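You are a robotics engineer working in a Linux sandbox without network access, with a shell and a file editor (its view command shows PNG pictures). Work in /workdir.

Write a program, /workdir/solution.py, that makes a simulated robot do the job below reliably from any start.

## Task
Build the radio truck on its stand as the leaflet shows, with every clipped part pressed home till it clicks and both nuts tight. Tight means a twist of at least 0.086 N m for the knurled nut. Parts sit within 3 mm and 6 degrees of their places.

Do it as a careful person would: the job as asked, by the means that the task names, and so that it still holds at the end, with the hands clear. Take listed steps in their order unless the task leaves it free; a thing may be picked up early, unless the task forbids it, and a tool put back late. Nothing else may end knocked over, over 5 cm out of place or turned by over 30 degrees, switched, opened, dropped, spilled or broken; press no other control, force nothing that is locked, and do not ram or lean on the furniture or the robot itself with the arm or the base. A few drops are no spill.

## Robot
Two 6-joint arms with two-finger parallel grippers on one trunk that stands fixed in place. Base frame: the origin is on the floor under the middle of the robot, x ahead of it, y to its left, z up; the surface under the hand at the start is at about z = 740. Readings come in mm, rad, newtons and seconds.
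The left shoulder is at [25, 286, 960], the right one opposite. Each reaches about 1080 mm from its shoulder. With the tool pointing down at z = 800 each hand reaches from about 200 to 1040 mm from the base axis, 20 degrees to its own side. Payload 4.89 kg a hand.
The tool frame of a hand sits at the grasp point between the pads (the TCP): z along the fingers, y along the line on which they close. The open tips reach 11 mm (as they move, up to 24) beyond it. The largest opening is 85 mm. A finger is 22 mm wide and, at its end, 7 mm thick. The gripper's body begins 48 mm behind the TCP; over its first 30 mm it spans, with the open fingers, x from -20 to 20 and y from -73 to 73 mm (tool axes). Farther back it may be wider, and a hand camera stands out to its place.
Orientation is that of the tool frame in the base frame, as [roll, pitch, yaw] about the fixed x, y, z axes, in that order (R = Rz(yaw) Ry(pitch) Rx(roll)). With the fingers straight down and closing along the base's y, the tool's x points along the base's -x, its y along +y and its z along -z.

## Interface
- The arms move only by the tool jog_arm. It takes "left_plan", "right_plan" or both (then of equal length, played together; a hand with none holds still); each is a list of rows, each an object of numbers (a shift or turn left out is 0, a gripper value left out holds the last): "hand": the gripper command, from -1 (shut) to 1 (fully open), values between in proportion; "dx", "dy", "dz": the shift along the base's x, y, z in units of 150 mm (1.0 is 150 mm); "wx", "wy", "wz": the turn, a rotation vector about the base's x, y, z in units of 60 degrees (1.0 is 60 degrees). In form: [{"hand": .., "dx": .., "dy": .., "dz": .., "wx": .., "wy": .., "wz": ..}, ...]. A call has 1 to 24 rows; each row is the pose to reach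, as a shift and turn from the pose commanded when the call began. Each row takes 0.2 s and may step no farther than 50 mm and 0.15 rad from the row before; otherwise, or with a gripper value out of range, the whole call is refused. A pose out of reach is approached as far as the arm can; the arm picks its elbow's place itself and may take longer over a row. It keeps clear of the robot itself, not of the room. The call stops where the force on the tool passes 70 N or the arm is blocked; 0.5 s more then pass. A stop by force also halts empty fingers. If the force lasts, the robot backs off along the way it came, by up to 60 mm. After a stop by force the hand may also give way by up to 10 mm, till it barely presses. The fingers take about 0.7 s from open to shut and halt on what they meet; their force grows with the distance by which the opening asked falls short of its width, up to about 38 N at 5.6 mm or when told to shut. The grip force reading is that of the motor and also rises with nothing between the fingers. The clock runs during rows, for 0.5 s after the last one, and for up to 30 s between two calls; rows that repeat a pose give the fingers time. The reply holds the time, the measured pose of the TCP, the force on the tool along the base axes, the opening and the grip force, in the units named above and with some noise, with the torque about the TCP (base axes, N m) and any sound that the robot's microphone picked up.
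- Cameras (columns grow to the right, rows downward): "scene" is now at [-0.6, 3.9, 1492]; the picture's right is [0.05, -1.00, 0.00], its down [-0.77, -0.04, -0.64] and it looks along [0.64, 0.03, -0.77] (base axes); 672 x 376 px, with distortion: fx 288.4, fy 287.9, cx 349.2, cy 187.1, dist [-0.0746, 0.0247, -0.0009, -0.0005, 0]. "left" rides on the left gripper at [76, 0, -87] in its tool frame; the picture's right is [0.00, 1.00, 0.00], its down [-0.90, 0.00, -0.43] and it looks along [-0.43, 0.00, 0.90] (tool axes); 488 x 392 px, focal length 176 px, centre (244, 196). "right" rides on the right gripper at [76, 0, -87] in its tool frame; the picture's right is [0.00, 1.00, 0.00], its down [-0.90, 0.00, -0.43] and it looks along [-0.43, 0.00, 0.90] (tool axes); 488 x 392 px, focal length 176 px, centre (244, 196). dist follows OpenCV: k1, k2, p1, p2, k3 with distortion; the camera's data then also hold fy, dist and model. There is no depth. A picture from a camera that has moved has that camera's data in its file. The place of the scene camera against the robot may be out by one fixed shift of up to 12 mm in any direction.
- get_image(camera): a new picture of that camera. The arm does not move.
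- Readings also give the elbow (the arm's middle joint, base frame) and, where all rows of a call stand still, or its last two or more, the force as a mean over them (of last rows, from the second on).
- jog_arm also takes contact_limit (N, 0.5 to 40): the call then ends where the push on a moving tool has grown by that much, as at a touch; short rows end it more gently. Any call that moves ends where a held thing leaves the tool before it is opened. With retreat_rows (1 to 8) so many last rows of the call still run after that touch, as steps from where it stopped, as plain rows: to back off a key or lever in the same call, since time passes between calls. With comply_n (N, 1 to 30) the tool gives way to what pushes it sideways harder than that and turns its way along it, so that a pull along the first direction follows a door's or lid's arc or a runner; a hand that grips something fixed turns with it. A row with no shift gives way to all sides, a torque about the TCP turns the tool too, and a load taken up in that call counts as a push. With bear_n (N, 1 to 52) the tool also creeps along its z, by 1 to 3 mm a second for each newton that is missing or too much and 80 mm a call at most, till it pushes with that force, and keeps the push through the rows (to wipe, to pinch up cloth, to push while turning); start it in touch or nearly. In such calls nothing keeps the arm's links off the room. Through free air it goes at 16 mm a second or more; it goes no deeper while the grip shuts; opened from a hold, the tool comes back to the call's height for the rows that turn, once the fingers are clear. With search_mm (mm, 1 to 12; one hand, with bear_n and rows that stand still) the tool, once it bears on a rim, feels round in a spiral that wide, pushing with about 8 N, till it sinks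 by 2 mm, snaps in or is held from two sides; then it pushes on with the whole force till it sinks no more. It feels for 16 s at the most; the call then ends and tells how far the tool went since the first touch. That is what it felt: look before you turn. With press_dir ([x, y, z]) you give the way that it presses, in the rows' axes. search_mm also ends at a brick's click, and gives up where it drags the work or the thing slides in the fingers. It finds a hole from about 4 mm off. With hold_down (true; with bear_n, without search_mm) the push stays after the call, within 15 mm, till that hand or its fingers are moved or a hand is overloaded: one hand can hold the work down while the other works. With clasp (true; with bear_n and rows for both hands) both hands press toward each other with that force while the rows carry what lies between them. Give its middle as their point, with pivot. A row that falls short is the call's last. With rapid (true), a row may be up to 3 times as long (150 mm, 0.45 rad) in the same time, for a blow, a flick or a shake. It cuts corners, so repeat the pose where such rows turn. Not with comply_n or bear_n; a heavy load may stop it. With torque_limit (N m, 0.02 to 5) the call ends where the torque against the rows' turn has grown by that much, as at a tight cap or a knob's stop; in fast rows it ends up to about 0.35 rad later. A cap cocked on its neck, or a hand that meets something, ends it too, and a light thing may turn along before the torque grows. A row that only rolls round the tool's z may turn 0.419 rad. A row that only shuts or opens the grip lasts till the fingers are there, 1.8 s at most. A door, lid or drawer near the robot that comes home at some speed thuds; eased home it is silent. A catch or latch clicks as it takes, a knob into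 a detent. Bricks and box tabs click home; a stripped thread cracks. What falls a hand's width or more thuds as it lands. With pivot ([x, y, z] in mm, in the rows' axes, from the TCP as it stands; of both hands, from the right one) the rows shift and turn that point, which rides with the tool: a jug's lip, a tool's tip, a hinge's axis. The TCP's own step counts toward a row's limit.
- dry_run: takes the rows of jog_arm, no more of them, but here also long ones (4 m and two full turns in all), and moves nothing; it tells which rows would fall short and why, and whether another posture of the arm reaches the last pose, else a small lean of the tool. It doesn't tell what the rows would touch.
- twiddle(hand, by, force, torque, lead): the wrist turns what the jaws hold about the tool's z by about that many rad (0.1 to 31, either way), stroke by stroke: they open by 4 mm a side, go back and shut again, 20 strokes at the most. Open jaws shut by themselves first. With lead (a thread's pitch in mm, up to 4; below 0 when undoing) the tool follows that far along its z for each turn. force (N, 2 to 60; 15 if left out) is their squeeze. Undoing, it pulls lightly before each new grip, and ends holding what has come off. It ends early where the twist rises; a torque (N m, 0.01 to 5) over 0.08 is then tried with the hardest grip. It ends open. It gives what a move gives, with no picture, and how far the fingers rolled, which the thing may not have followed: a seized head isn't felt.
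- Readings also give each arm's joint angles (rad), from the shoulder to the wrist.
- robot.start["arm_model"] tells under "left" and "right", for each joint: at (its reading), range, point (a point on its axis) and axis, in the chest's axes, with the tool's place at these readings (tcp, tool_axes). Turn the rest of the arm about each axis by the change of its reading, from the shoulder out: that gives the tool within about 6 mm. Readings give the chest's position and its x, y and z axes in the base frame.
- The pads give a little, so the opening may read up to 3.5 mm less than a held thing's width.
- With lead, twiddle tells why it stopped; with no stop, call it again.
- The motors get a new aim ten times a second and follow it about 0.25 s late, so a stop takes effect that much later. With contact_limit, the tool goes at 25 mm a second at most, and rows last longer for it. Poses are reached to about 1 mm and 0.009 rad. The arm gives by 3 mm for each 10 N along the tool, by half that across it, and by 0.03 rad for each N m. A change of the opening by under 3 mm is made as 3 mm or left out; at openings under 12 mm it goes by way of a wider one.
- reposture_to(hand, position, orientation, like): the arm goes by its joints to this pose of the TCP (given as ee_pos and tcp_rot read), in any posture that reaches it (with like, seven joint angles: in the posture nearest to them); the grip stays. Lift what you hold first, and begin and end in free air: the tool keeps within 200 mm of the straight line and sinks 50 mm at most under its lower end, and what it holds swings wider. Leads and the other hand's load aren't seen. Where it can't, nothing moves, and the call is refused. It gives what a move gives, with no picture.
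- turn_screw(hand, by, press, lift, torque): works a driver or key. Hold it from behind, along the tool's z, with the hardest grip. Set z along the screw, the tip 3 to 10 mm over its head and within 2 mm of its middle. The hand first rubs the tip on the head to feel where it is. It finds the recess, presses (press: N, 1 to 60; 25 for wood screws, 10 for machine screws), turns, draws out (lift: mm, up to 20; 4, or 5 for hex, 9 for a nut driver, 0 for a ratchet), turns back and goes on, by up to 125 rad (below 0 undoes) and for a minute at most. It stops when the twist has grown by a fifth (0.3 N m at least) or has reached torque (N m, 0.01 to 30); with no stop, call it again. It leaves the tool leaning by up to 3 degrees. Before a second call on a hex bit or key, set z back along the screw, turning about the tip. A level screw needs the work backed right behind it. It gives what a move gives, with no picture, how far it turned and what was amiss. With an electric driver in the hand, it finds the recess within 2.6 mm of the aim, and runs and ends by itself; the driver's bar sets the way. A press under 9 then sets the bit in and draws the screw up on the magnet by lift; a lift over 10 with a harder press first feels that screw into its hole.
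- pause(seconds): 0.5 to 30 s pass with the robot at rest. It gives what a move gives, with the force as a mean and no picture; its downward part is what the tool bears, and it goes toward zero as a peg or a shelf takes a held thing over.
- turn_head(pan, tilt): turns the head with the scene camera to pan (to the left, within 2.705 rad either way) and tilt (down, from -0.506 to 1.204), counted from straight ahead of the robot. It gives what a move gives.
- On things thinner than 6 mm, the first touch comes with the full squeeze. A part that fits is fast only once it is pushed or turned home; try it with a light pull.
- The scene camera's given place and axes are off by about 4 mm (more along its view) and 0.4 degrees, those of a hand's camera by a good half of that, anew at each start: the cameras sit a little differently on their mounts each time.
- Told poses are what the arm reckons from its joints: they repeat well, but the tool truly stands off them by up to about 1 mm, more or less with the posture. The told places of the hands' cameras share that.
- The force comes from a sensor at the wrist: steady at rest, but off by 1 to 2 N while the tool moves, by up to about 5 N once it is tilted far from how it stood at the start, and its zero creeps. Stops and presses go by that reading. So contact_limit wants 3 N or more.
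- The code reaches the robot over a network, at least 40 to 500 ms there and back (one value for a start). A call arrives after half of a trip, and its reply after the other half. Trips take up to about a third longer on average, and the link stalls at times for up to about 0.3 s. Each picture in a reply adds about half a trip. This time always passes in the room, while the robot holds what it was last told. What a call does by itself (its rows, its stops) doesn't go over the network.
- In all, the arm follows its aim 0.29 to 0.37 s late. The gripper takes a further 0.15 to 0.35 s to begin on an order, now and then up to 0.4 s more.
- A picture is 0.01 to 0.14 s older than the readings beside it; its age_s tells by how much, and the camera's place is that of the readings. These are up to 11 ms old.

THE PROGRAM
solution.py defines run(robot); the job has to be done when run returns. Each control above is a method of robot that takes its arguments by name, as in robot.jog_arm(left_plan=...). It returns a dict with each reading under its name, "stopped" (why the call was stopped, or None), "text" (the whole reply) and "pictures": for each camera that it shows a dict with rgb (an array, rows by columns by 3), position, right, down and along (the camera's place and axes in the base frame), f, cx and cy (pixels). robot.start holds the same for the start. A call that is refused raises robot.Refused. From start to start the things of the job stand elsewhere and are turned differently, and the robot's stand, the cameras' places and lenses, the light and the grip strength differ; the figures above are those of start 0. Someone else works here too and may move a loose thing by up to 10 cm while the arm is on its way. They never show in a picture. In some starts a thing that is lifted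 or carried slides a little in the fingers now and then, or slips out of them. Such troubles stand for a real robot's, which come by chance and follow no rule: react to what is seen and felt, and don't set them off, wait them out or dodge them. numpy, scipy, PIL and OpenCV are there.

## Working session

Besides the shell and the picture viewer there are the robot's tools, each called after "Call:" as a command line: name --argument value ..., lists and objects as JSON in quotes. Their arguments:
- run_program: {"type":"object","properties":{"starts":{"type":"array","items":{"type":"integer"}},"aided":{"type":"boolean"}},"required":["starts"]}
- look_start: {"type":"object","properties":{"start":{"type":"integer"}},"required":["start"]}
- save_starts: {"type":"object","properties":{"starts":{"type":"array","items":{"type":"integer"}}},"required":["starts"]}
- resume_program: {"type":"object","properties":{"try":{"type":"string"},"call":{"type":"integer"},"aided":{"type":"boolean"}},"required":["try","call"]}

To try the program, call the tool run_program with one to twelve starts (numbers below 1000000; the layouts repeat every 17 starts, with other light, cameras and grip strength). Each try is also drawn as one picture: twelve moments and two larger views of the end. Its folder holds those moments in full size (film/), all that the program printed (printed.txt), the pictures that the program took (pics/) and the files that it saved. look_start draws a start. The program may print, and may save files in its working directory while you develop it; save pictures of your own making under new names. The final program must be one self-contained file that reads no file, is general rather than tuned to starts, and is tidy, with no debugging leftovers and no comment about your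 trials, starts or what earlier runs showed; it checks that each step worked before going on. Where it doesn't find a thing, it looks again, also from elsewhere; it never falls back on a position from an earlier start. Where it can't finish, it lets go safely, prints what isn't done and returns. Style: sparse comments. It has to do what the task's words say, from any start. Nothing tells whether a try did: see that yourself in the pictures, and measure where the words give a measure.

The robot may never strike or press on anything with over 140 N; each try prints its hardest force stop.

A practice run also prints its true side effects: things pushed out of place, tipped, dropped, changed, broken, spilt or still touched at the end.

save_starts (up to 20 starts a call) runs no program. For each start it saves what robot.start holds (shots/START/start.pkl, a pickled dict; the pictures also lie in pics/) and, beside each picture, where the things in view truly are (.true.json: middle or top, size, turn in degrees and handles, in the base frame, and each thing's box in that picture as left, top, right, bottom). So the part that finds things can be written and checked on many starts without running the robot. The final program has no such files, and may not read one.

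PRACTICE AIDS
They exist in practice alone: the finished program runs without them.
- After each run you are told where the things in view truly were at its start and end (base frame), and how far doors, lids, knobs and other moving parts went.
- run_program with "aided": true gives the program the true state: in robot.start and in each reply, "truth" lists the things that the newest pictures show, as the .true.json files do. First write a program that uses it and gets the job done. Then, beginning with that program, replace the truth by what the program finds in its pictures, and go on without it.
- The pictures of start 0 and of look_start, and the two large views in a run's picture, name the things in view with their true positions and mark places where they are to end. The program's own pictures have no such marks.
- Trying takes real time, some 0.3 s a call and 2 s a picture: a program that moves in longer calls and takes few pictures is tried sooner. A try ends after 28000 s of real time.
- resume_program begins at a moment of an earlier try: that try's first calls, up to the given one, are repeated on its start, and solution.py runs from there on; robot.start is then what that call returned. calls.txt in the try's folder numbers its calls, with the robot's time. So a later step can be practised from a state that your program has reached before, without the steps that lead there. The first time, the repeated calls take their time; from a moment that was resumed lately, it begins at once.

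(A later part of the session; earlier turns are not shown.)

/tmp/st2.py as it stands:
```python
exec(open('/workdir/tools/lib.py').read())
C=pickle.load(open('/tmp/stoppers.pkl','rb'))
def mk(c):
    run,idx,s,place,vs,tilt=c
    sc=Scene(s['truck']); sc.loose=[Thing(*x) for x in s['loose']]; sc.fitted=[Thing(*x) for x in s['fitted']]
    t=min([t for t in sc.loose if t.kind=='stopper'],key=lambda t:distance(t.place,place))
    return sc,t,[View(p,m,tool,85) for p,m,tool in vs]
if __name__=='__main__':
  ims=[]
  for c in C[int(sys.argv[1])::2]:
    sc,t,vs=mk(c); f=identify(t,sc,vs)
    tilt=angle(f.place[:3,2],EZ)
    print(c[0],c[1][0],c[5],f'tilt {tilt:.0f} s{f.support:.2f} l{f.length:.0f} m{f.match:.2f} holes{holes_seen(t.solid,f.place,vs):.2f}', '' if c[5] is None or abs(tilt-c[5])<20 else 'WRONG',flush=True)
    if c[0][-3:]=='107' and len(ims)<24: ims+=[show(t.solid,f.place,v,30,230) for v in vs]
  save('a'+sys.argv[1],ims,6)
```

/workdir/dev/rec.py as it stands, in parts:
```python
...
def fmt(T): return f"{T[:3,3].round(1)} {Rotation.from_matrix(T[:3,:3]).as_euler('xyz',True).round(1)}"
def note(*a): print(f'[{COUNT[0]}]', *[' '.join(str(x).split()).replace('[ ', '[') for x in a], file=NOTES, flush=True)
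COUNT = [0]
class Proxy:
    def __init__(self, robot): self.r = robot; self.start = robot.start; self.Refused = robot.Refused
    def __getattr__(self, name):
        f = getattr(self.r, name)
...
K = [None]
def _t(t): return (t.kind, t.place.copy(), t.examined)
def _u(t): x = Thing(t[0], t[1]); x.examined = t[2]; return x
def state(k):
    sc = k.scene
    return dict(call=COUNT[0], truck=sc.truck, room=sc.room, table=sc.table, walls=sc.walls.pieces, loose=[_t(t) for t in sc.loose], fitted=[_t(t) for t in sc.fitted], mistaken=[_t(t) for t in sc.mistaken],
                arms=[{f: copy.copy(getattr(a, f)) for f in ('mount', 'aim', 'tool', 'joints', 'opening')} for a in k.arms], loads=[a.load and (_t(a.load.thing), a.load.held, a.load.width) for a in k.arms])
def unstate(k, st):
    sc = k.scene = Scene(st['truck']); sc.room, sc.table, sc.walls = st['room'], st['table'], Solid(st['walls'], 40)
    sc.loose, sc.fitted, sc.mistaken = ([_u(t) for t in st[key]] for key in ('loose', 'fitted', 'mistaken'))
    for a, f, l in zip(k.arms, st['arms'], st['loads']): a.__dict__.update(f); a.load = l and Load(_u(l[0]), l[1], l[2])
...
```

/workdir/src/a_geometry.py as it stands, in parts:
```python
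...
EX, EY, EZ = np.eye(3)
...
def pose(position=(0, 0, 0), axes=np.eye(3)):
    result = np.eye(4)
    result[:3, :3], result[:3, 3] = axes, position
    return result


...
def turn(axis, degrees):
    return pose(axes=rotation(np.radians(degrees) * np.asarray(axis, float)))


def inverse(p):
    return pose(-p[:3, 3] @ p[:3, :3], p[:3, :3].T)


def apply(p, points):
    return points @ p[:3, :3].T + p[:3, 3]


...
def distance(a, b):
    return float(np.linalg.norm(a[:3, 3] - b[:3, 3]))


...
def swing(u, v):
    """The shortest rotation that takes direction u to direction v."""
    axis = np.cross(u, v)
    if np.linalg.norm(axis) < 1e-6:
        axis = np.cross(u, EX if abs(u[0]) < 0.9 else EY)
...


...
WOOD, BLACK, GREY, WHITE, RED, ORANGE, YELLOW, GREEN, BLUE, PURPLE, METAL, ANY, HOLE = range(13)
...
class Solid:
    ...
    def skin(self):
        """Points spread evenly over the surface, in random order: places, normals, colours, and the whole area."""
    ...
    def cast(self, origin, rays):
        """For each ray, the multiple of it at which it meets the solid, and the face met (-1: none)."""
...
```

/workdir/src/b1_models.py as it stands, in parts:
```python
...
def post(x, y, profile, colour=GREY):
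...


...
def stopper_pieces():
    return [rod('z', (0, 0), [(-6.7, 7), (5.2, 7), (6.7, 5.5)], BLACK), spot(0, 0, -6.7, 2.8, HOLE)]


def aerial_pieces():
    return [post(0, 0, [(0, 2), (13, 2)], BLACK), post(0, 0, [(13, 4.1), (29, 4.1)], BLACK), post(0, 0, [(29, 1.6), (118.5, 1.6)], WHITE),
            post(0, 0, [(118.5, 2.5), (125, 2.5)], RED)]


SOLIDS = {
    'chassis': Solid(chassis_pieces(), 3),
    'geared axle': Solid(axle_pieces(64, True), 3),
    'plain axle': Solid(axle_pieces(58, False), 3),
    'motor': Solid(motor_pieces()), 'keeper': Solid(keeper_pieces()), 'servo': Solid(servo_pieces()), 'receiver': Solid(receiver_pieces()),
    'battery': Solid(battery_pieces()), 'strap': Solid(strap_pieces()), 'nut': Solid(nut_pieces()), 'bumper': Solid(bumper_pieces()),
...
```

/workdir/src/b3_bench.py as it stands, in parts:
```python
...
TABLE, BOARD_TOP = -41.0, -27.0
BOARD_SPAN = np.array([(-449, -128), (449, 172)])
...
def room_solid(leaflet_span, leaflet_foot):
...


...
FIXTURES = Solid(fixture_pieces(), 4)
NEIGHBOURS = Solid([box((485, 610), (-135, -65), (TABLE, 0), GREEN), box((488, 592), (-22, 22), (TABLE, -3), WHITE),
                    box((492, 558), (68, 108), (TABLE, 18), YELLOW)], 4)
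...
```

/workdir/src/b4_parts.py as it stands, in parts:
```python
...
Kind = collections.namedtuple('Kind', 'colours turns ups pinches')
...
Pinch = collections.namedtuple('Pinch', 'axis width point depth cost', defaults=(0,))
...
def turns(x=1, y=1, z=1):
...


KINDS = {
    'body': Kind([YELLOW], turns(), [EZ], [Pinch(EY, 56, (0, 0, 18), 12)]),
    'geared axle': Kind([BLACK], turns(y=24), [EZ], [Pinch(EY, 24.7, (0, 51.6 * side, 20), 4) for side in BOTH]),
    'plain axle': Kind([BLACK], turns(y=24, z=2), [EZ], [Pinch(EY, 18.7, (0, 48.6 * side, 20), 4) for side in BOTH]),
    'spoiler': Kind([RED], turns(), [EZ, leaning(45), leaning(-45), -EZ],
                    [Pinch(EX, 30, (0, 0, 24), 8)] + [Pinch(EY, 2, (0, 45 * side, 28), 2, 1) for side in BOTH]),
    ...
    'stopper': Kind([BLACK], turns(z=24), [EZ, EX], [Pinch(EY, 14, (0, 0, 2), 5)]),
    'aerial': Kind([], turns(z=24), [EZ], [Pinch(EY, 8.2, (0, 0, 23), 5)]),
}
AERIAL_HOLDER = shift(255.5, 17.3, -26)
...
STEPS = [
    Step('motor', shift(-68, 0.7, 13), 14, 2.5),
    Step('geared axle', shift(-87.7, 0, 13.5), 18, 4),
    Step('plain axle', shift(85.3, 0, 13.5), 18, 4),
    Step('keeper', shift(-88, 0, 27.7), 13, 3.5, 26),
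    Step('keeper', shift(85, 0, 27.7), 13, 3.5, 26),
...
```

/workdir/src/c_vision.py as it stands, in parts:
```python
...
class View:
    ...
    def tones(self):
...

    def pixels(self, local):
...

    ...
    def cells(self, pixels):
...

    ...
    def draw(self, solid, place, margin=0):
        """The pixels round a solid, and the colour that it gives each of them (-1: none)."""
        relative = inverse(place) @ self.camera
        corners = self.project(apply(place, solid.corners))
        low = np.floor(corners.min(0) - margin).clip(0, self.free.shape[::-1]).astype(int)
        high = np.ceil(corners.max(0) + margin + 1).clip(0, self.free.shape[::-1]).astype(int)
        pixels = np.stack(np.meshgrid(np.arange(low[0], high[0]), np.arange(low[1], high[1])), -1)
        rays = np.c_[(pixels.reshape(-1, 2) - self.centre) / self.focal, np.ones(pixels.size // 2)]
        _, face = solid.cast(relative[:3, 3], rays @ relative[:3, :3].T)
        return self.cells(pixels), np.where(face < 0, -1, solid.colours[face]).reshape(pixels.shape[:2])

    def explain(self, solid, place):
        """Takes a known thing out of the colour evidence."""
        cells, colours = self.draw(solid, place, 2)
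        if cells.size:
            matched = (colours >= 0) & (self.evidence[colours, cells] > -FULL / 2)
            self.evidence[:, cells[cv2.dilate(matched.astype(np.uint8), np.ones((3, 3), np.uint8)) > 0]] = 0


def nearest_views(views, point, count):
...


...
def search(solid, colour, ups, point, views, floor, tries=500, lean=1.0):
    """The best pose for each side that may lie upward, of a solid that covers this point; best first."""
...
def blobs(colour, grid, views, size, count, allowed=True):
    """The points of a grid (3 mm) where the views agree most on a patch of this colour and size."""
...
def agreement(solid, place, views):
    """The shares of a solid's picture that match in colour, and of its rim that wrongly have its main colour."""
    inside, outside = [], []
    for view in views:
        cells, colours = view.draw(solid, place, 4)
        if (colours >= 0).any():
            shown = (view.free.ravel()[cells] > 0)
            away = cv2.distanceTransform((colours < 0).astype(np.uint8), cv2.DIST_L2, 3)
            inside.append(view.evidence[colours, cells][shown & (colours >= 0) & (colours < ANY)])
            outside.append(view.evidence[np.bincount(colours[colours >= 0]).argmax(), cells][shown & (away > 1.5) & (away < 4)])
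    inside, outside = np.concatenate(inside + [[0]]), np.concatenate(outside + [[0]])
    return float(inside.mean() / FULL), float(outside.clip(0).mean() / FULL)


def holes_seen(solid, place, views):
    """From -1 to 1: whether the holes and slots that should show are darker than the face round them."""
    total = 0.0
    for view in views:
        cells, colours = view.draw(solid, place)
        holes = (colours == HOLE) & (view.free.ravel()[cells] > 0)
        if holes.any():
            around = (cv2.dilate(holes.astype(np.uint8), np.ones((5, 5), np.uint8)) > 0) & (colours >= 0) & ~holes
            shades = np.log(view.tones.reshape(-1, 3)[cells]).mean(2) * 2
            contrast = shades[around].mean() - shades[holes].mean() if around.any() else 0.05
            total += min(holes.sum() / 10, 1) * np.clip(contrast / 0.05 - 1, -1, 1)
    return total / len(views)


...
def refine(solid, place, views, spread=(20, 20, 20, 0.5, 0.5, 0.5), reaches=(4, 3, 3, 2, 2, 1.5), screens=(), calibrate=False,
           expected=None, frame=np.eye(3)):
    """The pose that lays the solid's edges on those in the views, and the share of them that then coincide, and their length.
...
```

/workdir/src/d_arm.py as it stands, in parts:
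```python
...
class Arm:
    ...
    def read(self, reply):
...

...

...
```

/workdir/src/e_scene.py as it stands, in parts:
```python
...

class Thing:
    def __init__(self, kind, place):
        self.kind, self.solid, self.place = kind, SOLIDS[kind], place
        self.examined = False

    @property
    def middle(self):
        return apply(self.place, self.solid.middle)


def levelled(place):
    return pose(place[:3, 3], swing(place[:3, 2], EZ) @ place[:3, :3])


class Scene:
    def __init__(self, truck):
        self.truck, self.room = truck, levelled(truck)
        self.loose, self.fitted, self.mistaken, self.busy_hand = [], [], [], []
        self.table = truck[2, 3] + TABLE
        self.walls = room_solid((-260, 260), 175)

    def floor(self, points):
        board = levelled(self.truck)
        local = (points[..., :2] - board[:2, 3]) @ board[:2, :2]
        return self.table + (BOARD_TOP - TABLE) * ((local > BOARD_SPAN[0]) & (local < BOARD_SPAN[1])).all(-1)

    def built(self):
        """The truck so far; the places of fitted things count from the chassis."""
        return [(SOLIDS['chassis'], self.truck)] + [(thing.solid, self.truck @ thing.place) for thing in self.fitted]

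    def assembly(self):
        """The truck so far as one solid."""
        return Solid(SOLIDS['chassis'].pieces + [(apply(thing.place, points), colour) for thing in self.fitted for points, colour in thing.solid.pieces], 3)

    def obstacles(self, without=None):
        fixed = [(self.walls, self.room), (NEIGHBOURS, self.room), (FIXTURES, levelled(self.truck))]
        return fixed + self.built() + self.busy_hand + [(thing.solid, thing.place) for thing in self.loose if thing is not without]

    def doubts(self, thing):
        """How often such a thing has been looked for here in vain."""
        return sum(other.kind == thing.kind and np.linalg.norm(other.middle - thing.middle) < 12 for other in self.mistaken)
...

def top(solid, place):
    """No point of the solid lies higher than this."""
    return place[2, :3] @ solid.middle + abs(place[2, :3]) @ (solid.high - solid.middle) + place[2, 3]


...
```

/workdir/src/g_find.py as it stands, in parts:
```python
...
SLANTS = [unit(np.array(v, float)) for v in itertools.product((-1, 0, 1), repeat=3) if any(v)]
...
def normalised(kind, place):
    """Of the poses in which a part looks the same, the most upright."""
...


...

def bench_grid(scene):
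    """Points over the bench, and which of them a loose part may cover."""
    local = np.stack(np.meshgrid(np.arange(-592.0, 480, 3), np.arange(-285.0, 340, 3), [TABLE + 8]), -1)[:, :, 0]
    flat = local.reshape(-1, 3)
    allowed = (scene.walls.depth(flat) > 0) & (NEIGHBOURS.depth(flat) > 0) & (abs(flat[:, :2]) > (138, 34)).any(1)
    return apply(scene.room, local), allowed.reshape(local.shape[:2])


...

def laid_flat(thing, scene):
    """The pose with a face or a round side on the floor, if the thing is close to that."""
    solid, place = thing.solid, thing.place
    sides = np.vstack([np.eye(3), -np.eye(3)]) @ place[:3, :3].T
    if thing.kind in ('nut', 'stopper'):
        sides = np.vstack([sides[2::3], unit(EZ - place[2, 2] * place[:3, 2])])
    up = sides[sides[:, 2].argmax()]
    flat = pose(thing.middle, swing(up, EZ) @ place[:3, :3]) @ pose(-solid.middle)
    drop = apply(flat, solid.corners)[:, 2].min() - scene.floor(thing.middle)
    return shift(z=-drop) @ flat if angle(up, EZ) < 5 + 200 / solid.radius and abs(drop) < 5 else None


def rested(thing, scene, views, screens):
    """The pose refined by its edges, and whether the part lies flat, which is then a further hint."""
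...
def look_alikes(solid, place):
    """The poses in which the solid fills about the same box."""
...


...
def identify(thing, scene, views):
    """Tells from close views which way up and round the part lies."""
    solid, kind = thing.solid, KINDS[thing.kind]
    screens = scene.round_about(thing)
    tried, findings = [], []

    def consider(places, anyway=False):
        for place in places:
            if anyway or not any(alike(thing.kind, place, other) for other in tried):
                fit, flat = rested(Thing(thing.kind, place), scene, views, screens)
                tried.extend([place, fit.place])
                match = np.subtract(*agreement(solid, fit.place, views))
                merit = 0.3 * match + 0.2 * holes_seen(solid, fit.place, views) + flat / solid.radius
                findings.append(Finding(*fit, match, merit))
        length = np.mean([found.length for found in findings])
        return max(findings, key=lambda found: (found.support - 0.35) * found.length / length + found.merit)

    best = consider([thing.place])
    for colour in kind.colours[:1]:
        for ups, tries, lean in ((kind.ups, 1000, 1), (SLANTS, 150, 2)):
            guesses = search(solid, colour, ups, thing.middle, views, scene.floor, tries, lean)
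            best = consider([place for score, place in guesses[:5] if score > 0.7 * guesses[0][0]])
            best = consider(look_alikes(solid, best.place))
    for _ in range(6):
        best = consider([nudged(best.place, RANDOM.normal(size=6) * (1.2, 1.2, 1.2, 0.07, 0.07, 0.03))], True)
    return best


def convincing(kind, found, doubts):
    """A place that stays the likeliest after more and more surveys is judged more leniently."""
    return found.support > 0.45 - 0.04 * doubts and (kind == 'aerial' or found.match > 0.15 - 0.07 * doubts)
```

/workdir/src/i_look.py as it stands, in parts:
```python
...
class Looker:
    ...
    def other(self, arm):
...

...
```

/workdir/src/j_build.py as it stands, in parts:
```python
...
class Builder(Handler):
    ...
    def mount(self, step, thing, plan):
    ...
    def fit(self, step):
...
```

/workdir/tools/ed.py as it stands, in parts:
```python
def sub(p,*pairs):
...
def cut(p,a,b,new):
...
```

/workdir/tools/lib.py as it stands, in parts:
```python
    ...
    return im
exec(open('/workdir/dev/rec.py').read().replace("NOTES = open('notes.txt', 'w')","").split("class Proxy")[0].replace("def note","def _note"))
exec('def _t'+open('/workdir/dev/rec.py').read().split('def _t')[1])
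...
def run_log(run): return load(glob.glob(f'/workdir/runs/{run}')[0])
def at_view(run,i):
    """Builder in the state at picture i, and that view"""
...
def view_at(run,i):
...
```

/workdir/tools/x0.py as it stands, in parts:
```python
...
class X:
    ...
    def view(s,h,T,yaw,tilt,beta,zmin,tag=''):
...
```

View /workdir/v/a0.png

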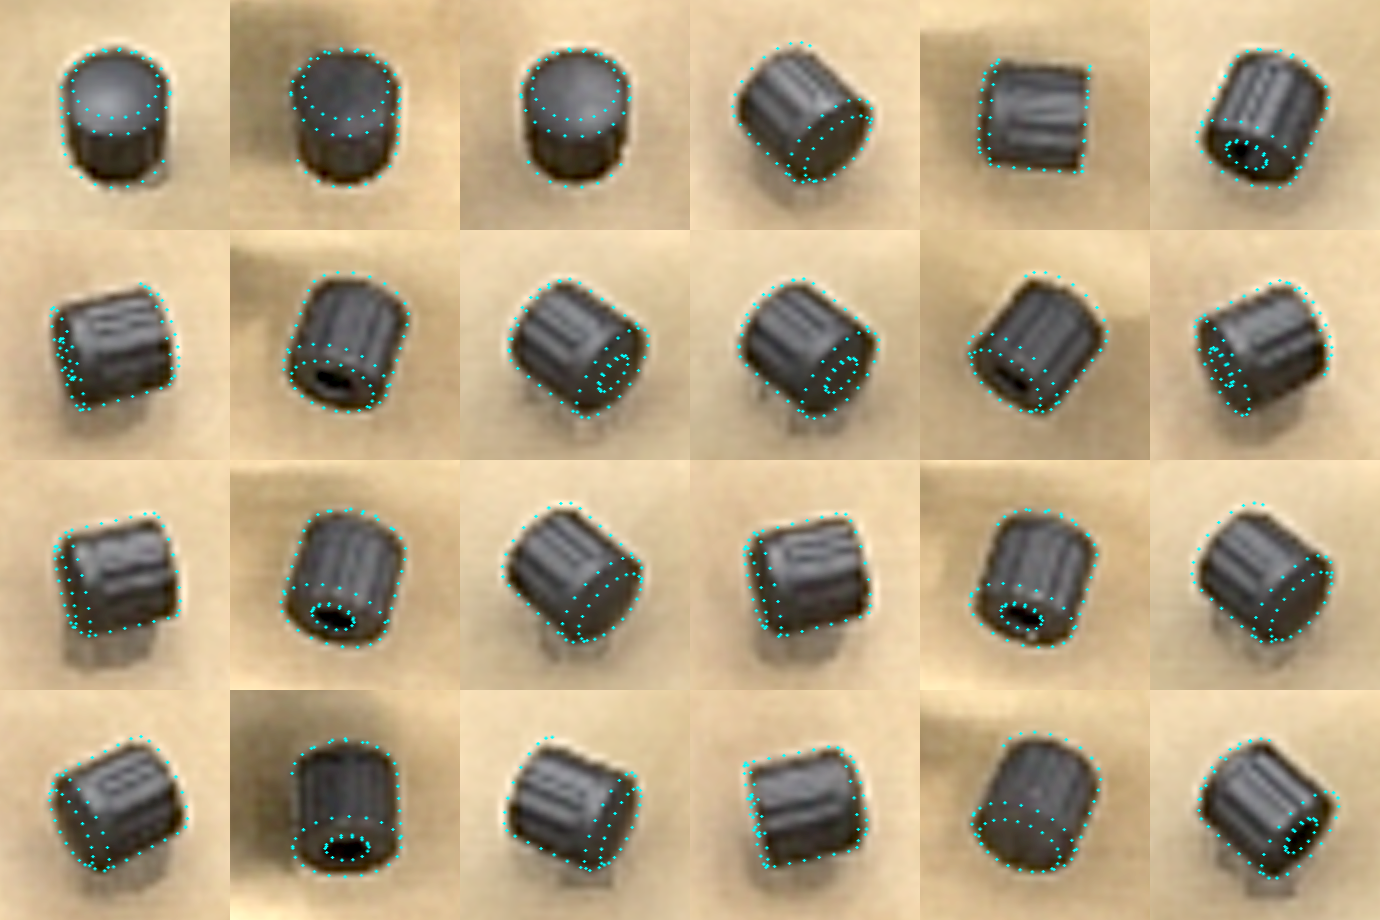

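```bash
cd /workdir; cp -r src /tmp/src_030; cat tools/ed.py; PYTHONPATH=tools python - <<'E'
from ed import *
sub('src/c_vision.py',
('''        """The pixels round a solid, and the colour that it gives each of them (-1: none)."""''','''        """The pixels round a solid, and the colour and the face that it shows in each of them (-1: none)."""'''),
('''        _, face = solid.cast(relative[:3, 3], rays @ relative[:3, :3].T)
        return self.cells(pixels), np.where(face < 0, -1, solid.colours[face]).reshape(pixels.shape[:2])''',
'''        faces = solid.cast(relative[:3, 3], rays @ relative[:3, :3].T)[1].reshape(pixels.shape[:2])
        return self.cells(pixels), np.where(faces < 0, -1, solid.colours[faces]), faces'''),
('cells, colours = self.draw(solid, place, 2)','cells, colours, _ = self.draw(solid, place, 2)'),
('cells, colours = view.draw(solid, place, 4)','cells, colours, _ = view.draw(solid, place, 4)'),
('cells, colours = view.draw(solid, place)\n','cells, colours, faces = view.draw(solid, place)\n'),
('''            around = (cv2.dilate(holes.astype(np.uint8), np.ones((5, 5), np.uint8)) > 0) & (colours >= 0) & ~holes
''','''            level = solid.planes[faces, :3] @ solid.planes[np.bincount(faces[holes]).argmax(), :3] > 0.9
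            around = (cv2.dilate(holes.astype(np.uint8), np.ones((5, 5), np.uint8)) > 0) & (colours >= 0) & level & ~holes
'''))
sub('src/b1_models.py',("[(-6.7, 7), (5.2, 7), (6.7, 5.5)]","[(-6.7, 7), (4.9, 7), (6.1, 4), (6.7, 1)]"))
E
cat >> /tmp/st2.py <<'E'
E
sed -i 's/holes{holes_seen(t.solid,f.place,vs):.2f}/holes{holes_seen(t.solid,f.place,vs):.2f} flipped{holes_seen(t.solid,f.place@turn(EX,180),vs):.2f}/' /tmp/st2.py
(OMP_NUM_THREADS=1 python /tmp/st2.py 0 > /tmp/c1.txt &  OMP_NUM_THREADS=1 python /tmp/st2.py 1 > /tmp/c2.txt; wait); cat /tmp/c1.txt /tmp/c2.txt | grep -E "107|WRONG|None|104"
```

```text
def sub(p,*pairs):
    p='/workdir/'+p; s=open(p).read()
    for a,b in pairs:
        assert s.count(a)==1,(p,a,s.count(a)); s=s.replace(a,b)
    open(p,'w').write(s)
def cut(p,a,b,new):
    p='/workdir/'+p; s=open(p).read(); assert s.count(a)==1,(p,a,s.count(a)); i=s.index(a); j=s.index(b,i) if b else len(s)
    open(p,'w').write(s[:i]+new+s[j:])
030_start104 148 0 tilt 0 s0.66 l70 m0.29 holes0.00 flipped0.52 
030_start107 45 0 tilt 0 s0.86 l69 m0.47 holes0.00 flipped-0.53 
030_start107 169 87 tilt 90 s0.76 l78 m0.59 holes0.43 flipped0.33 
030_start107 179 87 tilt 90 s0.83 l75 m0.58 holes0.33 flipped0.17 
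030_start107 190 87 tilt 90 s0.79 l73 m0.56 holes0.33 flipped0.60 
030_start107 200 87 tilt 90 s0.81 l79 m0.58 holes0.33 flipped0.17 
030_start107 210 87 tilt 90 s0.79 l74 m0.58 holes0.33 flipped0.17 
030_start107 220 87 tilt 90 s0.66 l89 m0.60 holes0.63 flipped0.33 
030_start107 230 87 tilt 90 s0.75 l85 m0.59 holes0.47 flipped0.33 
030_start107 240 87 tilt 90 s0.73 l84 m0.57 holes0.16 flipped0.33 
030_start107 250 87 tilt 90 s0.77 l76 m0.56 holes0.33 flipped0.17 
030_start109 208 None tilt 90 s0.17 l72 m-0.27 holes-0.33 flipped-0.36 
030_start104 142 0 tilt 0 s0.63 l70 m0.30 holes0.00 flipped0.18 
030_start107 165 90 tilt 90 s0.81 l88 m0.56 holes0.53 flipped0.33 
030_start107 174 0 tilt 0 s0.88 l66 m0.51 holes0.00 flipped-0.41 
030_start107 184 0 tilt 0 s0.88 l72 m0.49 holes0.00 flipped-0.72 
030_start107 195 87 tilt 90 s0.81 l76 m0.58 holes0.33 flipped0.20 
030_start107 205 87 tilt 90 s0.80 l79 m0.61 holes0.33 flipped0.20 
030_start107 215 87 tilt 90 s0.79 l73 m0.57 holes0.30 flipped0.33 
030_start107 225 87 tilt 90 s0.73 l78 m0.58 holes0.33 flipped0.33 
030_start107 235 90 tilt 90 s0.80 l78 m0.59 holes0.33 flipped0.33 
030_start107 245 87 tilt 90 s0.74 l79 m0.59 holes0.33 flipped0.33 
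030_start107 255 87 tilt 90 s0.83 l78 m0.59 holes0.33 flipped0.20 
030_start109 175 None tilt 90 s0.50 l68 m0.39 holes0.33 flipped-0.53 
```

View /workdir/v/a0.png

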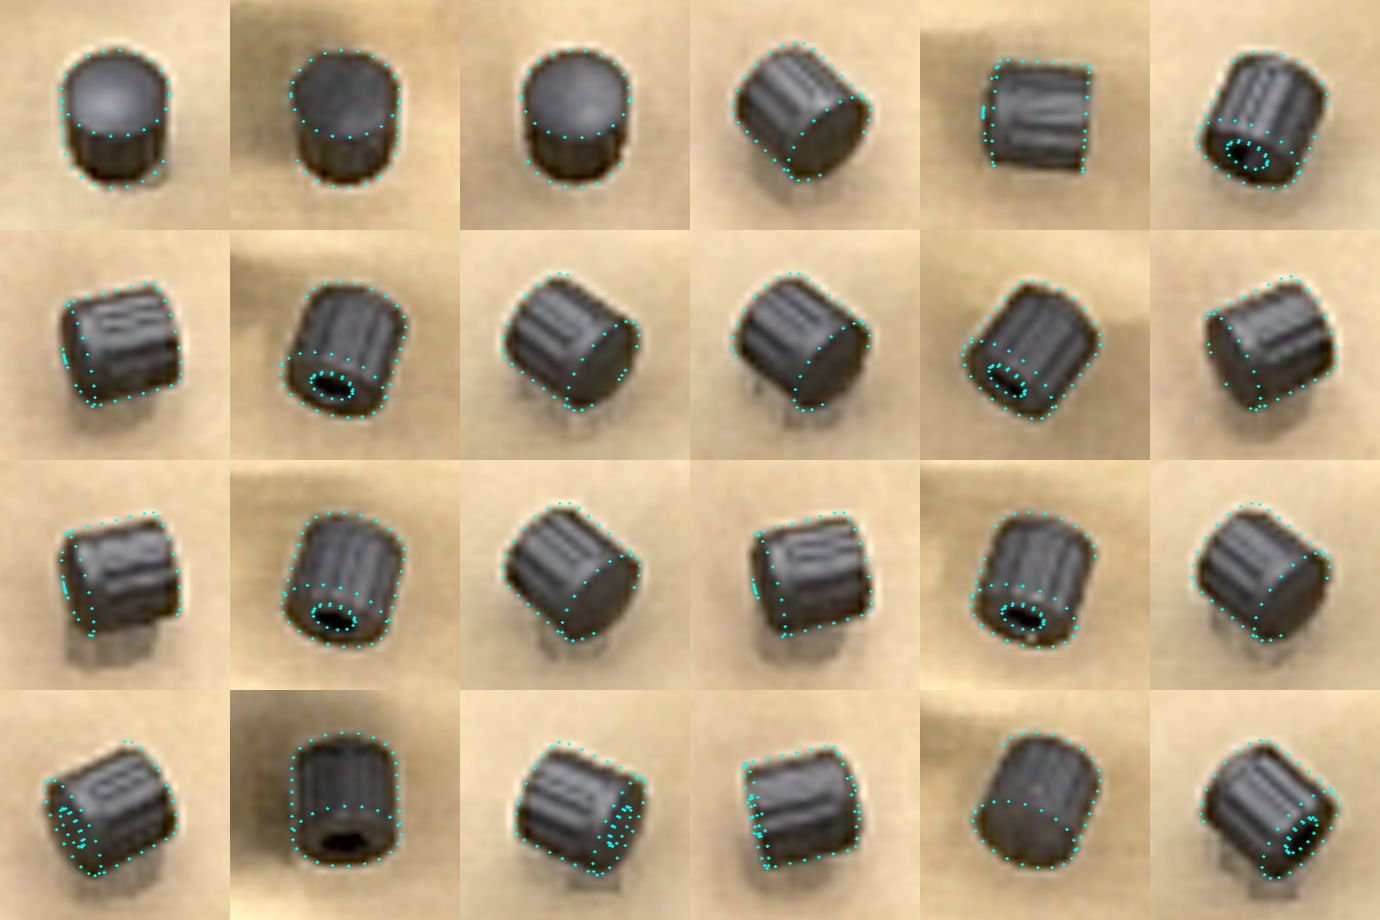

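```bash
cd /workdir; cat > /tmp/st3.py <<'E'
exec(open('/tmp/st2.py').read().split("if __name__")[0])
def raw(solid,place,views):
    out=[]
    for view in views:
        cells, colours, faces = view.draw(solid, place)
        holes = (colours == HOLE) & (view.free.ravel()[cells] > 0)
        if holes.any():
            level = solid.planes[faces, :3] @ solid.planes[np.bincount(faces[holes]).argmax(), :3] > 0.9
            around = (cv2.dilate(holes.astype(np.uint8), np.ones((5, 5), np.uint8)) > 0) & (colours >= 0) & level & ~holes
            sh = np.log(view.tones.reshape(-1, 3)[cells]).mean(2) * 2
            out.append((int(holes.sum()),)+tuple(round(float(x-sh[holes].mean()),2) for x in (sh[around].mean(),np.median(sh[around]),np.percentile(sh[around],30))))
    return out
for c in [c for c in C if c[0][-3:] in('107','104','108')][::2]:
    sc,t,vs=mk(c); f=identify(t,sc,vs); g,_=rested(Thing('stopper',f.place@turn(EX,180)),sc,vs,[])
    print(c[0][-3:],c[1][0],c[5],f'{f.support:.2f}',raw(t.solid,f.place,vs),'|',f'{g.support:.2f}',raw(t.solid,g.place,vs),flush=True)
E
OMP_NUM_THREADS=1 python /tmp/st3.py; ls /tmp/*.py | tr '\n' ' '
```

```text
104 142 0 0.62 [] | 0.46 [(19, -0.0, -0.03, -0.17), (22, 0.04, -0.0, -0.05), (18, 0.05, 0.05, -0.04)]
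107 45 0 0.86 [] | 0.64 [(22, -0.14, -0.21, -0.33), (21, 0.07, 0.03, -0.03), (23, -0.13, -0.19, -0.28)]
107 169 87 0.75 [(3, 0.24, 0.24, 0.24), (16, 0.52, 0.43, 0.24)] | 0.71 [(14, 0.09, 0.02, -0.01)]
107 179 87 0.83 [(13, 0.84, 0.79, 0.66)] | 0.71 [(4, 0.02, 0.03, -0.07), (13, 0.11, 0.1, 0.03)]
107 190 87 0.79 [(14, 0.6, 0.54, 0.43)] | 0.66 [(12, 0.12, 0.08, 0.03), (10, 0.09, 0.08, -0.05)]
107 200 87 0.81 [(18, 0.78, 0.74, 0.6)] | 0.70 [(5, 0.12, 0.04, 0.0), (14, 0.06, 0.07, -0.0)]
107 210 87 0.79 [(16, 0.84, 0.76, 0.62)] | 0.68 [(4, 0.14, 0.11, 0.05), (12, 0.09, 0.06, -0.02)]
107 220 87 0.75 [(19, 0.72, 0.76, 0.65)] | 0.66 [(10, 0.11, 0.09, 0.01), (9, 0.12, 0.07, 0.03)]
107 230 87 0.74 [(4, 0.12, 0.14, -0.05), (11, 0.74, 0.76, 0.5)] | 0.63 [(17, 0.07, 0.11, -0.03)]
107 240 87 0.72 [(6, -0.02, 0.02, -0.19), (13, 0.52, 0.44, 0.21)] | 0.67 [(18, 0.05, 0.04, -0.07)]
107 250 87 0.77 [(14, 0.82, 0.77, 0.59)] | 0.68 [(5, 0.1, 0.11, -0.05), (10, 0.12, 0.05, 0.01)]
108 43 0 0.79 [] | 0.60 [(20, 0.01, 0.02, -0.11), (19, -0.04, -0.11, -0.26), (21, -0.26, -0.29, -0.43)]
108 162 0 0.89 [] | 0.59 [(24, -0.13, -0.14, -0.3), (21, 0.15, 0.06, -0.12), (18, -0.0, -0.03, -0.23)]
/tmp/a.py /tmp/cal.py /tmp/cal2.py /tmp/d1.py /tmp/held.py /tmp/id.py /tmp/id2.py /tmp/l.py /tmp/leaf.py /tmp/p2.py /tmp/p3.py /tmp/p4.py /tmp/pal.py /tmp/pal2.py /tmp/pf.py /tmp/pf2.py /tmp/plan.py /tmp/r.py /tmp/sec.py /tmp/st.py /tmp/st2.py /tmp/st3.py /tmp/sv.py /tmp/t1.py /tmp/t2.py /tmp/t3.py /tmp/t4.py /tmp/t5.py /tmp/t6.py /tmp/t7.py /tmp/t8.py /tmp/t9.py /tmp/v1.py /tmp/v2.py /tmp/v3.py /tmp/v4.py 
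```

```bash
cd /workdir; cat /tmp/id2.py; cat /tmp/plan.py; cat tools/mock.py | head -40
```

```text
exec(open('/workdir/tools/lib.py').read())
res=pickle.load(open('/tmp/id.pkl','rb'))
for kind in (sys.argv[1:] or KINDS):
    rs=[r for r in res if r['kind']==kind]; good=[]
    print('==',kind,len(rs),'time',round(np.mean([r['time'] for r in rs]),1))
    for r in rs:
        p,m,s=r['fits'][0][:3]; mid=apply(p,SOLIDS[kind].middle); t=r['truth']
        e=mid-t['centre'] if t else np.full(3,np.nan); tl=angle(p[:3,2],EZ)
        dy=(np.degrees(np.arctan2(p[1,0],p[0,0]))-t['yaw']+180)%360-180 if t else 0
        bad=(t is None and kind=='lamp bar' and tl>3) or t and not np.linalg.norm(e)<2.2 or (t and abs(tl-t['tilt'])>4 and abs(180-tl-t['tilt'])>4 and kind not in('motor','geared axle','plain axle')) or (t and kind in('receiver','stopper','servo','battery','keeper','strap') and abs(tl-t['tilt'])>10)
        if r['extra'] and not np.linalg.norm(e)<20 and s<.45: continue
        if bad: print('  ',r['n'],'X' if r['extra'] else '',len(r['idx']),'err',e.round(1),'tilt',round(tl),t and t['tilt'],'dyaw',round(dy),'m %.2f s %.2f'%(m,s))
        else: good.append((m,s,*e))
    if good: g=np.array(good); print('   good',len(g),'match',g[:,0].min().round(2),np.median(g[:,0]).round(2),'support',g[:,1].min().round(2),np.median(g[:,1]).round(2),'err',g[:,2:].mean(0),g[:,2:].std(0))
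exec(open('/tmp/id.py').read().split("if __name__")[0])
from mock import Mock
res=pickle.load(open('/tmp/id.pkl','rb'))
def world(n):
    d,st,sc=setup(n); r=Mock(0); r.start=st['start']; k=Builder(r); k.scene=sc
    find_leaflet(sc,views_of(d,load(rundir(n)+'/cp_stock.pkl')['survey'],d['mount']))
    for t in sc.loose:
        for x in res:
            if x['n']==n and x['kind']==t.kind and np.linalg.norm(Thing(t.kind,x['fits'][0][0]).middle-t.middle)<20 and x['fits'][0][2]>.45: t.place=x['fits'][0][0]
    if n==7:
        t=[t for t in sc.loose if t.kind=='stopper']; g=[x['fits'][0][0] for x in res if x['n']==7 and x['kind']=='stopper' and x['fits'][0][2]>.53]
        for a,b in zip(t,g): a.place=b
    return k
def tl(T): return round(angle(T[:3,2],-EZ))
def job(n):
    k=world(n); sc=k.scene; out=[f'{n}:']
    def put(t,why):
        t0=time.time(); p=plan_put_down(k.arms,sc,t); dt=time.time()-t0
        if p is None: out.append(f'!!NO-PUT {t.kind}({dt:.0f}s)'); return False
        out.append(f"{why}-{t.kind}[{angle(t.place[:3,2],EZ):.0f}>{angle(p.end[:3,2],EZ):.0f} c{p.cost:.0f}"+(f" {dt:.0f}s]" if dt>8 else "]"))
        t.place=p.end.copy(); t.place[2,3]-=apply(t.place,t.solid.corners)[:,2].min()-sc.floor(t.middle); return True
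    for step in STEPS:
        for t in in_the_way(step,sc): put(t,'clr')
        for i in range(5):
            t=max((t for t in sc.loose if t.kind==step.kind),key=lambda t:t.place[2,2]); t0=time.time()
            p=plan_move(k.arms,sc,t,seatings(step,sc),True); dt=time.time()-t0
            if dt>8: out.append(f'({step.kind} {dt:.0f}s)')
            if p or not put(t,'trn'): break
        if not p: out.append(f'!!FAIL {step.kind}')
        elif p.cost>7.5: out.append(f'{step.kind}:c{p.cost:.0f},t{tl(p.start@p.grasp.tool)}/{tl(p.end@p.grasp.tool)}')
        sc.loose.remove(t); sc.fitted.append(Thing(step.kind,step.seat))
    return ' '.join(out)
if __name__=='__main__':
    import multiprocessing as mp
    with mp.Pool(2) as p:
        for s in p.imap(job,[int(a) for a in sys.argv[1:]] or range(17)): print(s,flush=True)
import pickle,numpy as np
from scipy.spatial.transform import Rotation as R_
class Mock:
    class Refused(Exception): pass
    def __init__(s,k):
        s.start=pickle.load(open(f'/workdir/shots/{k}/start.pkl','rb')); s.r=dict(s.start); s.calls=0; s.rows=0
    def jog_arm(s,**kw):
        s.calls+=1
        for h in ('left','right'):
            if h+'_plan' in kw:
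                rows=kw[h+'_plan']; assert 1<=len(rows)<=24; s.rows+=len(rows); pp=np.zeros(3); pw=R_.identity()
                for r in rows:
                    p=np.array([r['dx'],r['dy'],r['dz']])*150; w=R_.from_rotvec(np.array([r['wx'],r['wy'],r['wz']])*np.pi/3)
                    assert np.linalg.norm(p-pp)<=50 and (w*pw.inv()).magnitude()<=.15; pp,pw=p,w
                s.r[h+'_ee_pos']=np.array(s.r[h+'_ee_pos'])+p; s.r[h+'_tcp_rot']=(w*R_.from_euler('xyz',s.r[h+'_tcp_rot'])).as_euler('xyz')
                if 'hand' in r: s.r[h+'_opening']=42.65*(r['hand']+1)
        return s.r
    def get_image(s,camera): return s.start
```

```bash
cd /workdir; PYTHONPATH=tools python - <<'E'
from ed import *
sub('src/c_vision.py',
('''def holes_seen(solid, place, views):
    """From -1 to 1: whether the holes and slots that should show are darker than the face round them."""''',
'''def holes_seen(solid, place, views, dark):
    """From -1 to 1: whether the holes and slots that should show are so much darker than the face round them."""'''),
('if around.any() else 0.05\n','if around.any() else dark\n'),
('contrast / 0.05 - 1','contrast / dark - 1'))
sub('src/b1_models.py',("post(0, 0, [(29, 1.6), (118.5, 1.6)], WHITE)","post(0, 0, [(29, 1.6), (118.5, 1.6)], ANY)"))
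sub('src/b4_parts.py',("Kind([], turns(z=24), [EZ], [Pinch(EY, 8.2","Kind([BLACK], turns(z=24), [EX], [Pinch(EY, 8.2"))
cut('src/e_scene.py','class Thing:','def top(solid','''class Thing:
    def __init__(self, kind, place):
        self.kind, self.solid, self.place = kind, SOLIDS[kind], place
        self.turns, self.examined = KINDS[kind].turns, False
        self.bumps = []

    @property
    def middle(self):
        return apply(self.place, self.solid.middle)

    def move_to(self, place):
        """Of the poses that look like this one, takes that nearest to the last."""
        self.place = max(place @ KINDS[self.kind].turns, key=lambda same: (same[:3, :3] * self.place[:3, :3]).sum())


def levelled(place):
    return pose(place[:3, 3], swing(place[:3, 2], EZ) @ place[:3, :3])


class Scene:
    """The places of the room and of the stand's board are given by where the chassis belongs in them."""

    def __init__(self, truck):
        self.set_up(truck)
        self.walls = room_solid((-260, 260), 175)
        self.loose, self.fitted, self.mistaken, self.busy_hand = [], [], [], []
        self.fallen, self.stale = set(), False

    def set_up(self, truck):
        self.truck, self.table = truck, truck[2, 3] + TABLE
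        self.room = self.board = levelled(truck)

    def floor(self, points):
        local = (points[..., :2] - self.board[:2, 3]) @ self.board[:2, :2]
        return self.table + (BOARD_TOP - TABLE) * ((local > BOARD_SPAN[0]) & (local < BOARD_SPAN[1])).all(-1)

    def relief(self, obstacles, centre, reach=90):
        """The height of all that stands round a point, as a function of points."""
        steps = np.arange(-reach, reach + 0.1, 1.5)
        origins = np.stack(np.meshgrid(centre[0] + steps, centre[1] + steps, [self.table + 160], indexing='ij'), -1).reshape(-1, 3)
        tops = self.floor(origins)
        for solid, place in obstacles:
            corners = apply(place, solid.corners)
            over = np.nonzero(((origins > corners.min(0)) & (origins < corners.max(0)))[:, :2].all(1))[0]
            depth, _ = solid.cast(apply(inverse(place), origins[over]), np.tile(-place[2, :3], (len(over), 1)))
            tops[over] = np.maximum(tops[over], origins[over, 2] - depth)

        def height(points):
            cells = ((points[..., :2] - origins[0, :2]) / 1.5 + 0.5).astype(int)
            inside = ((cells >= 0) & (cells < len(steps))).all(-1)
            return np.where(inside, tops[(cells[..., 0] * len(steps) + cells[..., 1]) * inside], self.table)

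        return height

    def deck(self):
        """The floor for what has fallen onto the truck."""
        return self.relief(self.built() + [(FIXTURES, self.board)], self.truck[:3, 3], 240)

    def over_truck(self, points):
        return (abs(apply(inverse(self.board), points)[..., :2]) < (150, 66)).all(-1)

    def on_truck(self, thing):
        return self.over_truck(thing.middle) and apply(thing.place, thing.solid.corners)[:, 2].min() > self.floor(thing.middle) + 8

    def built(self):
        """The truck so far; the places of fitted things count from the chassis."""
        return [(SOLIDS['chassis'], self.truck)] + [(thing.solid, self.truck @ thing.place) for thing in self.fitted]

    def assembly(self):
        """The truck so far as one solid."""
        return Solid(SOLIDS['chassis'].pieces + [(apply(thing.place, points), colour) for thing in self.fitted for points, colour in thing.solid.pieces], 3)

    def obstacles(self, without=None):
        fixed = [(self.walls, self.room), (NEIGHBOURS, self.room), (FIXTURES, self.board)]
        return fixed + self.built() + self.busy_hand + [(thing.solid, thing.place) for thing in self.loose if thing is not without]

    def doubts(self, thing):
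        """How often such a thing has been looked for here in vain."""
        return sum(other.kind == thing.kind and np.linalg.norm(other.middle - thing.middle) < 12 for other in self.mistaken)

    def round_about(self, thing):
        """What may hide a loose thing."""
        near = self.obstacles(thing)[2:]
        return [(solid, place) for solid, place in near if np.linalg.norm(apply(place, solid.middle) - thing.middle) < solid.radius + 90]


''')
cut('src/g_find.py','def bench_grid','def laid_flat','''def bench_grid(scene, wide):
    """Points over the bench, and which of them a loose part may cover."""
    local = np.stack(np.meshgrid(np.arange(-592.0, 700 if wide else 480, 3), np.arange(-285.0, 340, 3), [TABLE + 8]), -1)[:, :, 0]
    flat = local.reshape(-1, 3)
    allowed = (scene.walls.depth(flat) > 0) & (NEIGHBOURS.depth(flat) > 0)
    return apply(scene.room, local), allowed.reshape(local.shape[:2])


def candidates(kind, count, scene, views, wide):
    """Places where a part of this kind may lie, likeliest first."""
    solid, found = SOLIDS[kind], []
    grid, allowed = bench_grid(scene, wide)
    grounds = [(scene.floor, allowed & (abs(apply(inverse(scene.board), grid)[..., :2]) > (138, 34)).any(-1), 1)]
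    if kind in scene.fallen:
        grounds.append((scene.deck(), scene.over_truck(grid), 2.5))
    for (floor, where, lean), (colour, side) in itertools.product(grounds, zip(KINDS[kind].colours, np.sort(solid.high - solid.low)[::2])):
        size = min(np.ptp(solid.skin[0][solid.skin[2] == colour], axis=0).min().clip(11), 30)
        grid[..., 2] = floor(grid) + min(side, 60) - min(size, side) / 2
        for point in blobs(colour, grid, views, size, count + 6, where):
            if near := nearest_views(views, point, 4):
                score, place = search(solid, colour, KINDS[kind].ups, point, near, floor, 3000 if kind == 'aerial' else 500, lean)[0]
                thing = Thing(kind, normalised(kind, place))
                found.append((score * (1 - 2 * agreement(solid, place, near)[1]) * 0.3 ** scene.doubts(thing), thing))
    distinct = []
    for merit, thing in sorted(found, key=lambda entry: -entry[0]):
        if merit > 0 and all(np.linalg.norm(thing.middle - other.middle) > solid.radius for other in distinct):
            distinct.append(thing)
    return distinct


def take_stock(scene, views, wide):
    """Finds the parts that are not yet fitted, large ones first, so that small ones are not mistaken for pieces of them."""
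    wanted = collections.Counter(step.kind for step in STEPS) - collections.Counter(thing.kind for thing in scene.fitted)
    standing = Thing('aerial', scene.board @ AERIAL_HOLDER)
    seen = refine(standing.solid, standing.place, nearest_views(views, standing.middle, 5), (2, 2, 1, 0.02, 0.02, 0.01), (3, 2, 1.5))
    note('standing aerial', round(seen.support, 2))
    scene.loose = [standing] if wanted['aerial'] and seen.support > 0.3 + 0.1 * scene.doubts(standing) else []
    wanted['aerial'] -= len(scene.loose)
    for view in views:
        for solid, place in scene.built() + [(thing.solid, thing.place) for thing in scene.loose]:
            view.explain(solid, place)
    for kind in KINDS:
        for thing in candidates(kind, wanted[kind], scene, views, wide)[:wanted[kind]] if wanted[kind] else ():
            scene.loose.append(thing)
            for view in views:
                view.explain(thing.solid, thing.place)


''')
sub('src/g_find.py',
('''    screens = scene.round_about(thing)
    tried''','''    screens, floor = scene.round_about(thing), scene.deck() if scene.on_truck(thing) else scene.floor
    tried'''),
("holes_seen(solid, fit.place, views)","holes_seen(solid, fit.place, views, 0.05 if thing.kind == 'receiver' else 0.15)"),
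("""    for colour in kind.colours[:1]:
        for ups, tries, lean in ((kind.ups, 1000, 1), (SLANTS, 150, 2)):
            guesses = search(solid, colour, ups, thing.middle, views, scene.floor, tries, lean)
            best = consider([place for score, place in guesses[:5] if score > 0.7 * guesses[0][0]])
            best = consider(look_alikes(solid, best.place))
""","""    point = apply(thing.place, 20 * EZ) if thing.kind == 'aerial' else thing.middle
    for ups, tries, lean in ((kind.ups, 1000, 1), (SLANTS, 150, 2)):
        guesses = search(solid, kind.colours[0], ups, point, views, floor, tries, lean)
        best = consider([place for score, place in guesses[:5] if score > 0.7 * guesses[0][0]])
        best = consider(look_alikes(solid, best.place))
"""))
cut('src/g_find.py','def convincing',None,'''def convincing(thing, found, scene):
    """A place that stays the likeliest after more and more surveys is judged more leniently."""
    doubts = scene.doubts(thing)
    fitted = any(other.kind == thing.kind and distance(scene.truck @ other.place, found.place) < 5 for other in scene.fitted)
    return not fitted and found.support > 0.45 - 0.04 * doubts and found.match > 0.15 - 0.07 * doubts
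''')
E
python - <<'E'
import re
p='/workdir/dev/rec.py'; s=open(p).read()
s=s.replace("def _t(t): return (t.kind, t.place.copy(), t.examined)\ndef _u(t): x = Thing(t[0], t[1]); x.examined = t[2]; return x",
"def _t(t): return (t.kind, t.place.copy(), t.examined, t.turns)\ndef _u(t): x = Thing(t[0], t[1]); x.examined = t[2]; x.turns = t[3] if len(t) > 3 else x.turns; return x")
s=s.replace("room=sc.room, table","room=sc.room, board=sc.board, fallen=set(sc.fallen), table")
s=s.replace("    sc.loose, sc.fitted, sc.mistaken = (","    sc.board, sc.fallen = st.get('board', st['room']), st.get('fallen', set())\n    sc.loose, sc.fitted, sc.mistaken = (")
open(p,'w').write(s)
E
cat > /tmp/a.py <<'E'
exec(open('/workdir/tools/lib.py').read())
import re
FIX={('030_start107','right'):[0.1,2,8.2,.0035,0,0],('030_start110','left'):[.7,-.4,6.3,.005,.0035,.002]}
def surveys(run):
    for m in re.finditer(r'SURVEY (\d+) (\d+)',open(f'runs/{run}/notes.txt').read()):
        a,b=int(m[1]),int(m[2]); k,_=at_view(run,b); vs=[view_at(run,i) for i in range(a,b+1)]
        for v in vs:
            if (run,v.hand) in FIX: v.mount[:]=FIX[run,v.hand]
        yield k,vs
if __name__=='__main__':
  for run in ['030_start%d'%n for n in (102,103,104,106,107,108,109,110,111,112)]:
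    for k,vs in itertools.islice(surveys(run),5 if run[-3:]=='109' else 1):
        sc=k.scene; t=time.time()
        f=refine(FIXTURES,sc.room,vs,(1,1,.3,.001,.001,.01),(4,3,2,2,1.5),sc.built()[:1]); dt=time.time()-t
        standing=Thing('aerial',f.place@AERIAL_HOLDER)
        s=refine(standing.solid, standing.place, nearest_views(vs, standing.middle, 5), (2, 2, 1, 0.02, 0.02, 0.01), (3, 2, 1.5))
        print(run,vs[0].index,fmt(sc.room),'->',fmt(f.place),round(f.support,2),f'{dt:.0f}s aerial {s.support:.2f}',flush=True)
    run_log.cache_clear()
E
cp /tmp/a.py /tmp/svy.py; OMP_NUM_THREADS=1 python /tmp/a.py | tr -s ' '
```

```text
030_start102 2 [583.1 40. 781.1] [ 0. 0. -90.] -> [582.9 40.9 781. ] [ -0.1 -0. -90. ] 0.52 1s aerial 0.72
030_start103 2 [632.9 -9.8 780.9] [ 0. 0. -89.9] -> [633. -9.3 780.7] [ -0.1 -0. -89.9] 0.58 1s aerial 0.63
030_start104 2 [632.9 -10.1 780.9] [ 0. -0. -90.1] -> [632.9 -9.3 780.6] [ -0.1 0. -90. ] 0.58 1s aerial 0.62
030_start106 2 [733.9 90.7 781.4] [ -0. 0. -90.] -> [733.6 91.4 781.2] [ -0. 0.1 -90. ] 0.55 1s aerial 0.61
030_start107 2 [732.3 89.9 781. ] [ -0. -0. -90.4] -> [732.7 90.6 781.1] [ -0.2 0. -90.2] 0.53 1s aerial 0.75
030_start108 2 [582.8 89.8 781.3] [ 0. -0. -90.4] -> [582.8 90.8 781. ] [ -0.2 0. -90.1] 0.56 1s aerial 0.76
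030_start109 2 [583.2 -9.4 781.1] [ -0. -0. -90.] -> [583.2 -9. 780.9] [ -0. 0. -89.9] 0.57 1s aerial 0.65
030_start109 86 [583.2 -9.4 781.1] [ -0. -0. -90.] -> [583.2 -8.9 780.8] [ -0. 0. -89.9] 0.61 1s aerial 0.51
030_start109 178 [583.2 -9.4 781.1] [ -0. -0. -90.] -> [583.3 -9.1 780.8] [ -0. 0. -89.9] 0.58 1s aerial 0.67
030_start109 211 [583.2 -9.4 781.1] [ -0. -0. -90.] -> [583.3 -9.1 780.7] [ -0. 0. -89.9] 0.59 1s aerial 0.70
030_start109 258 [583.2 -9.4 781.1] [ -0. -0. -90.] -> [578.4 -9.9 779.1] [ -0.3 0.1 -90.1] 0.27 1s aerial 0.05
030_start110 2 [633.6 -10.8 783.7] [ -0. 0. -90.3] -> [633.4 -10. 781. ] [ -0.1 -0. -90.1] 0.53 1s aerial 0.70
030_start111 2 [682.7 39.7 781.2] [ -0. 0. -90.1] -> [682.9 40. 780.9] [ -0.1 -0. -90. ] 0.58 1s aerial 0.55
030_start112 2 [582.8 90.3 780.9] [ 0. -0. -89.9] -> [582.9 90.8 780.7] [ -0.1 0.1 -90. ] 0.6 1s aerial 0.73
```

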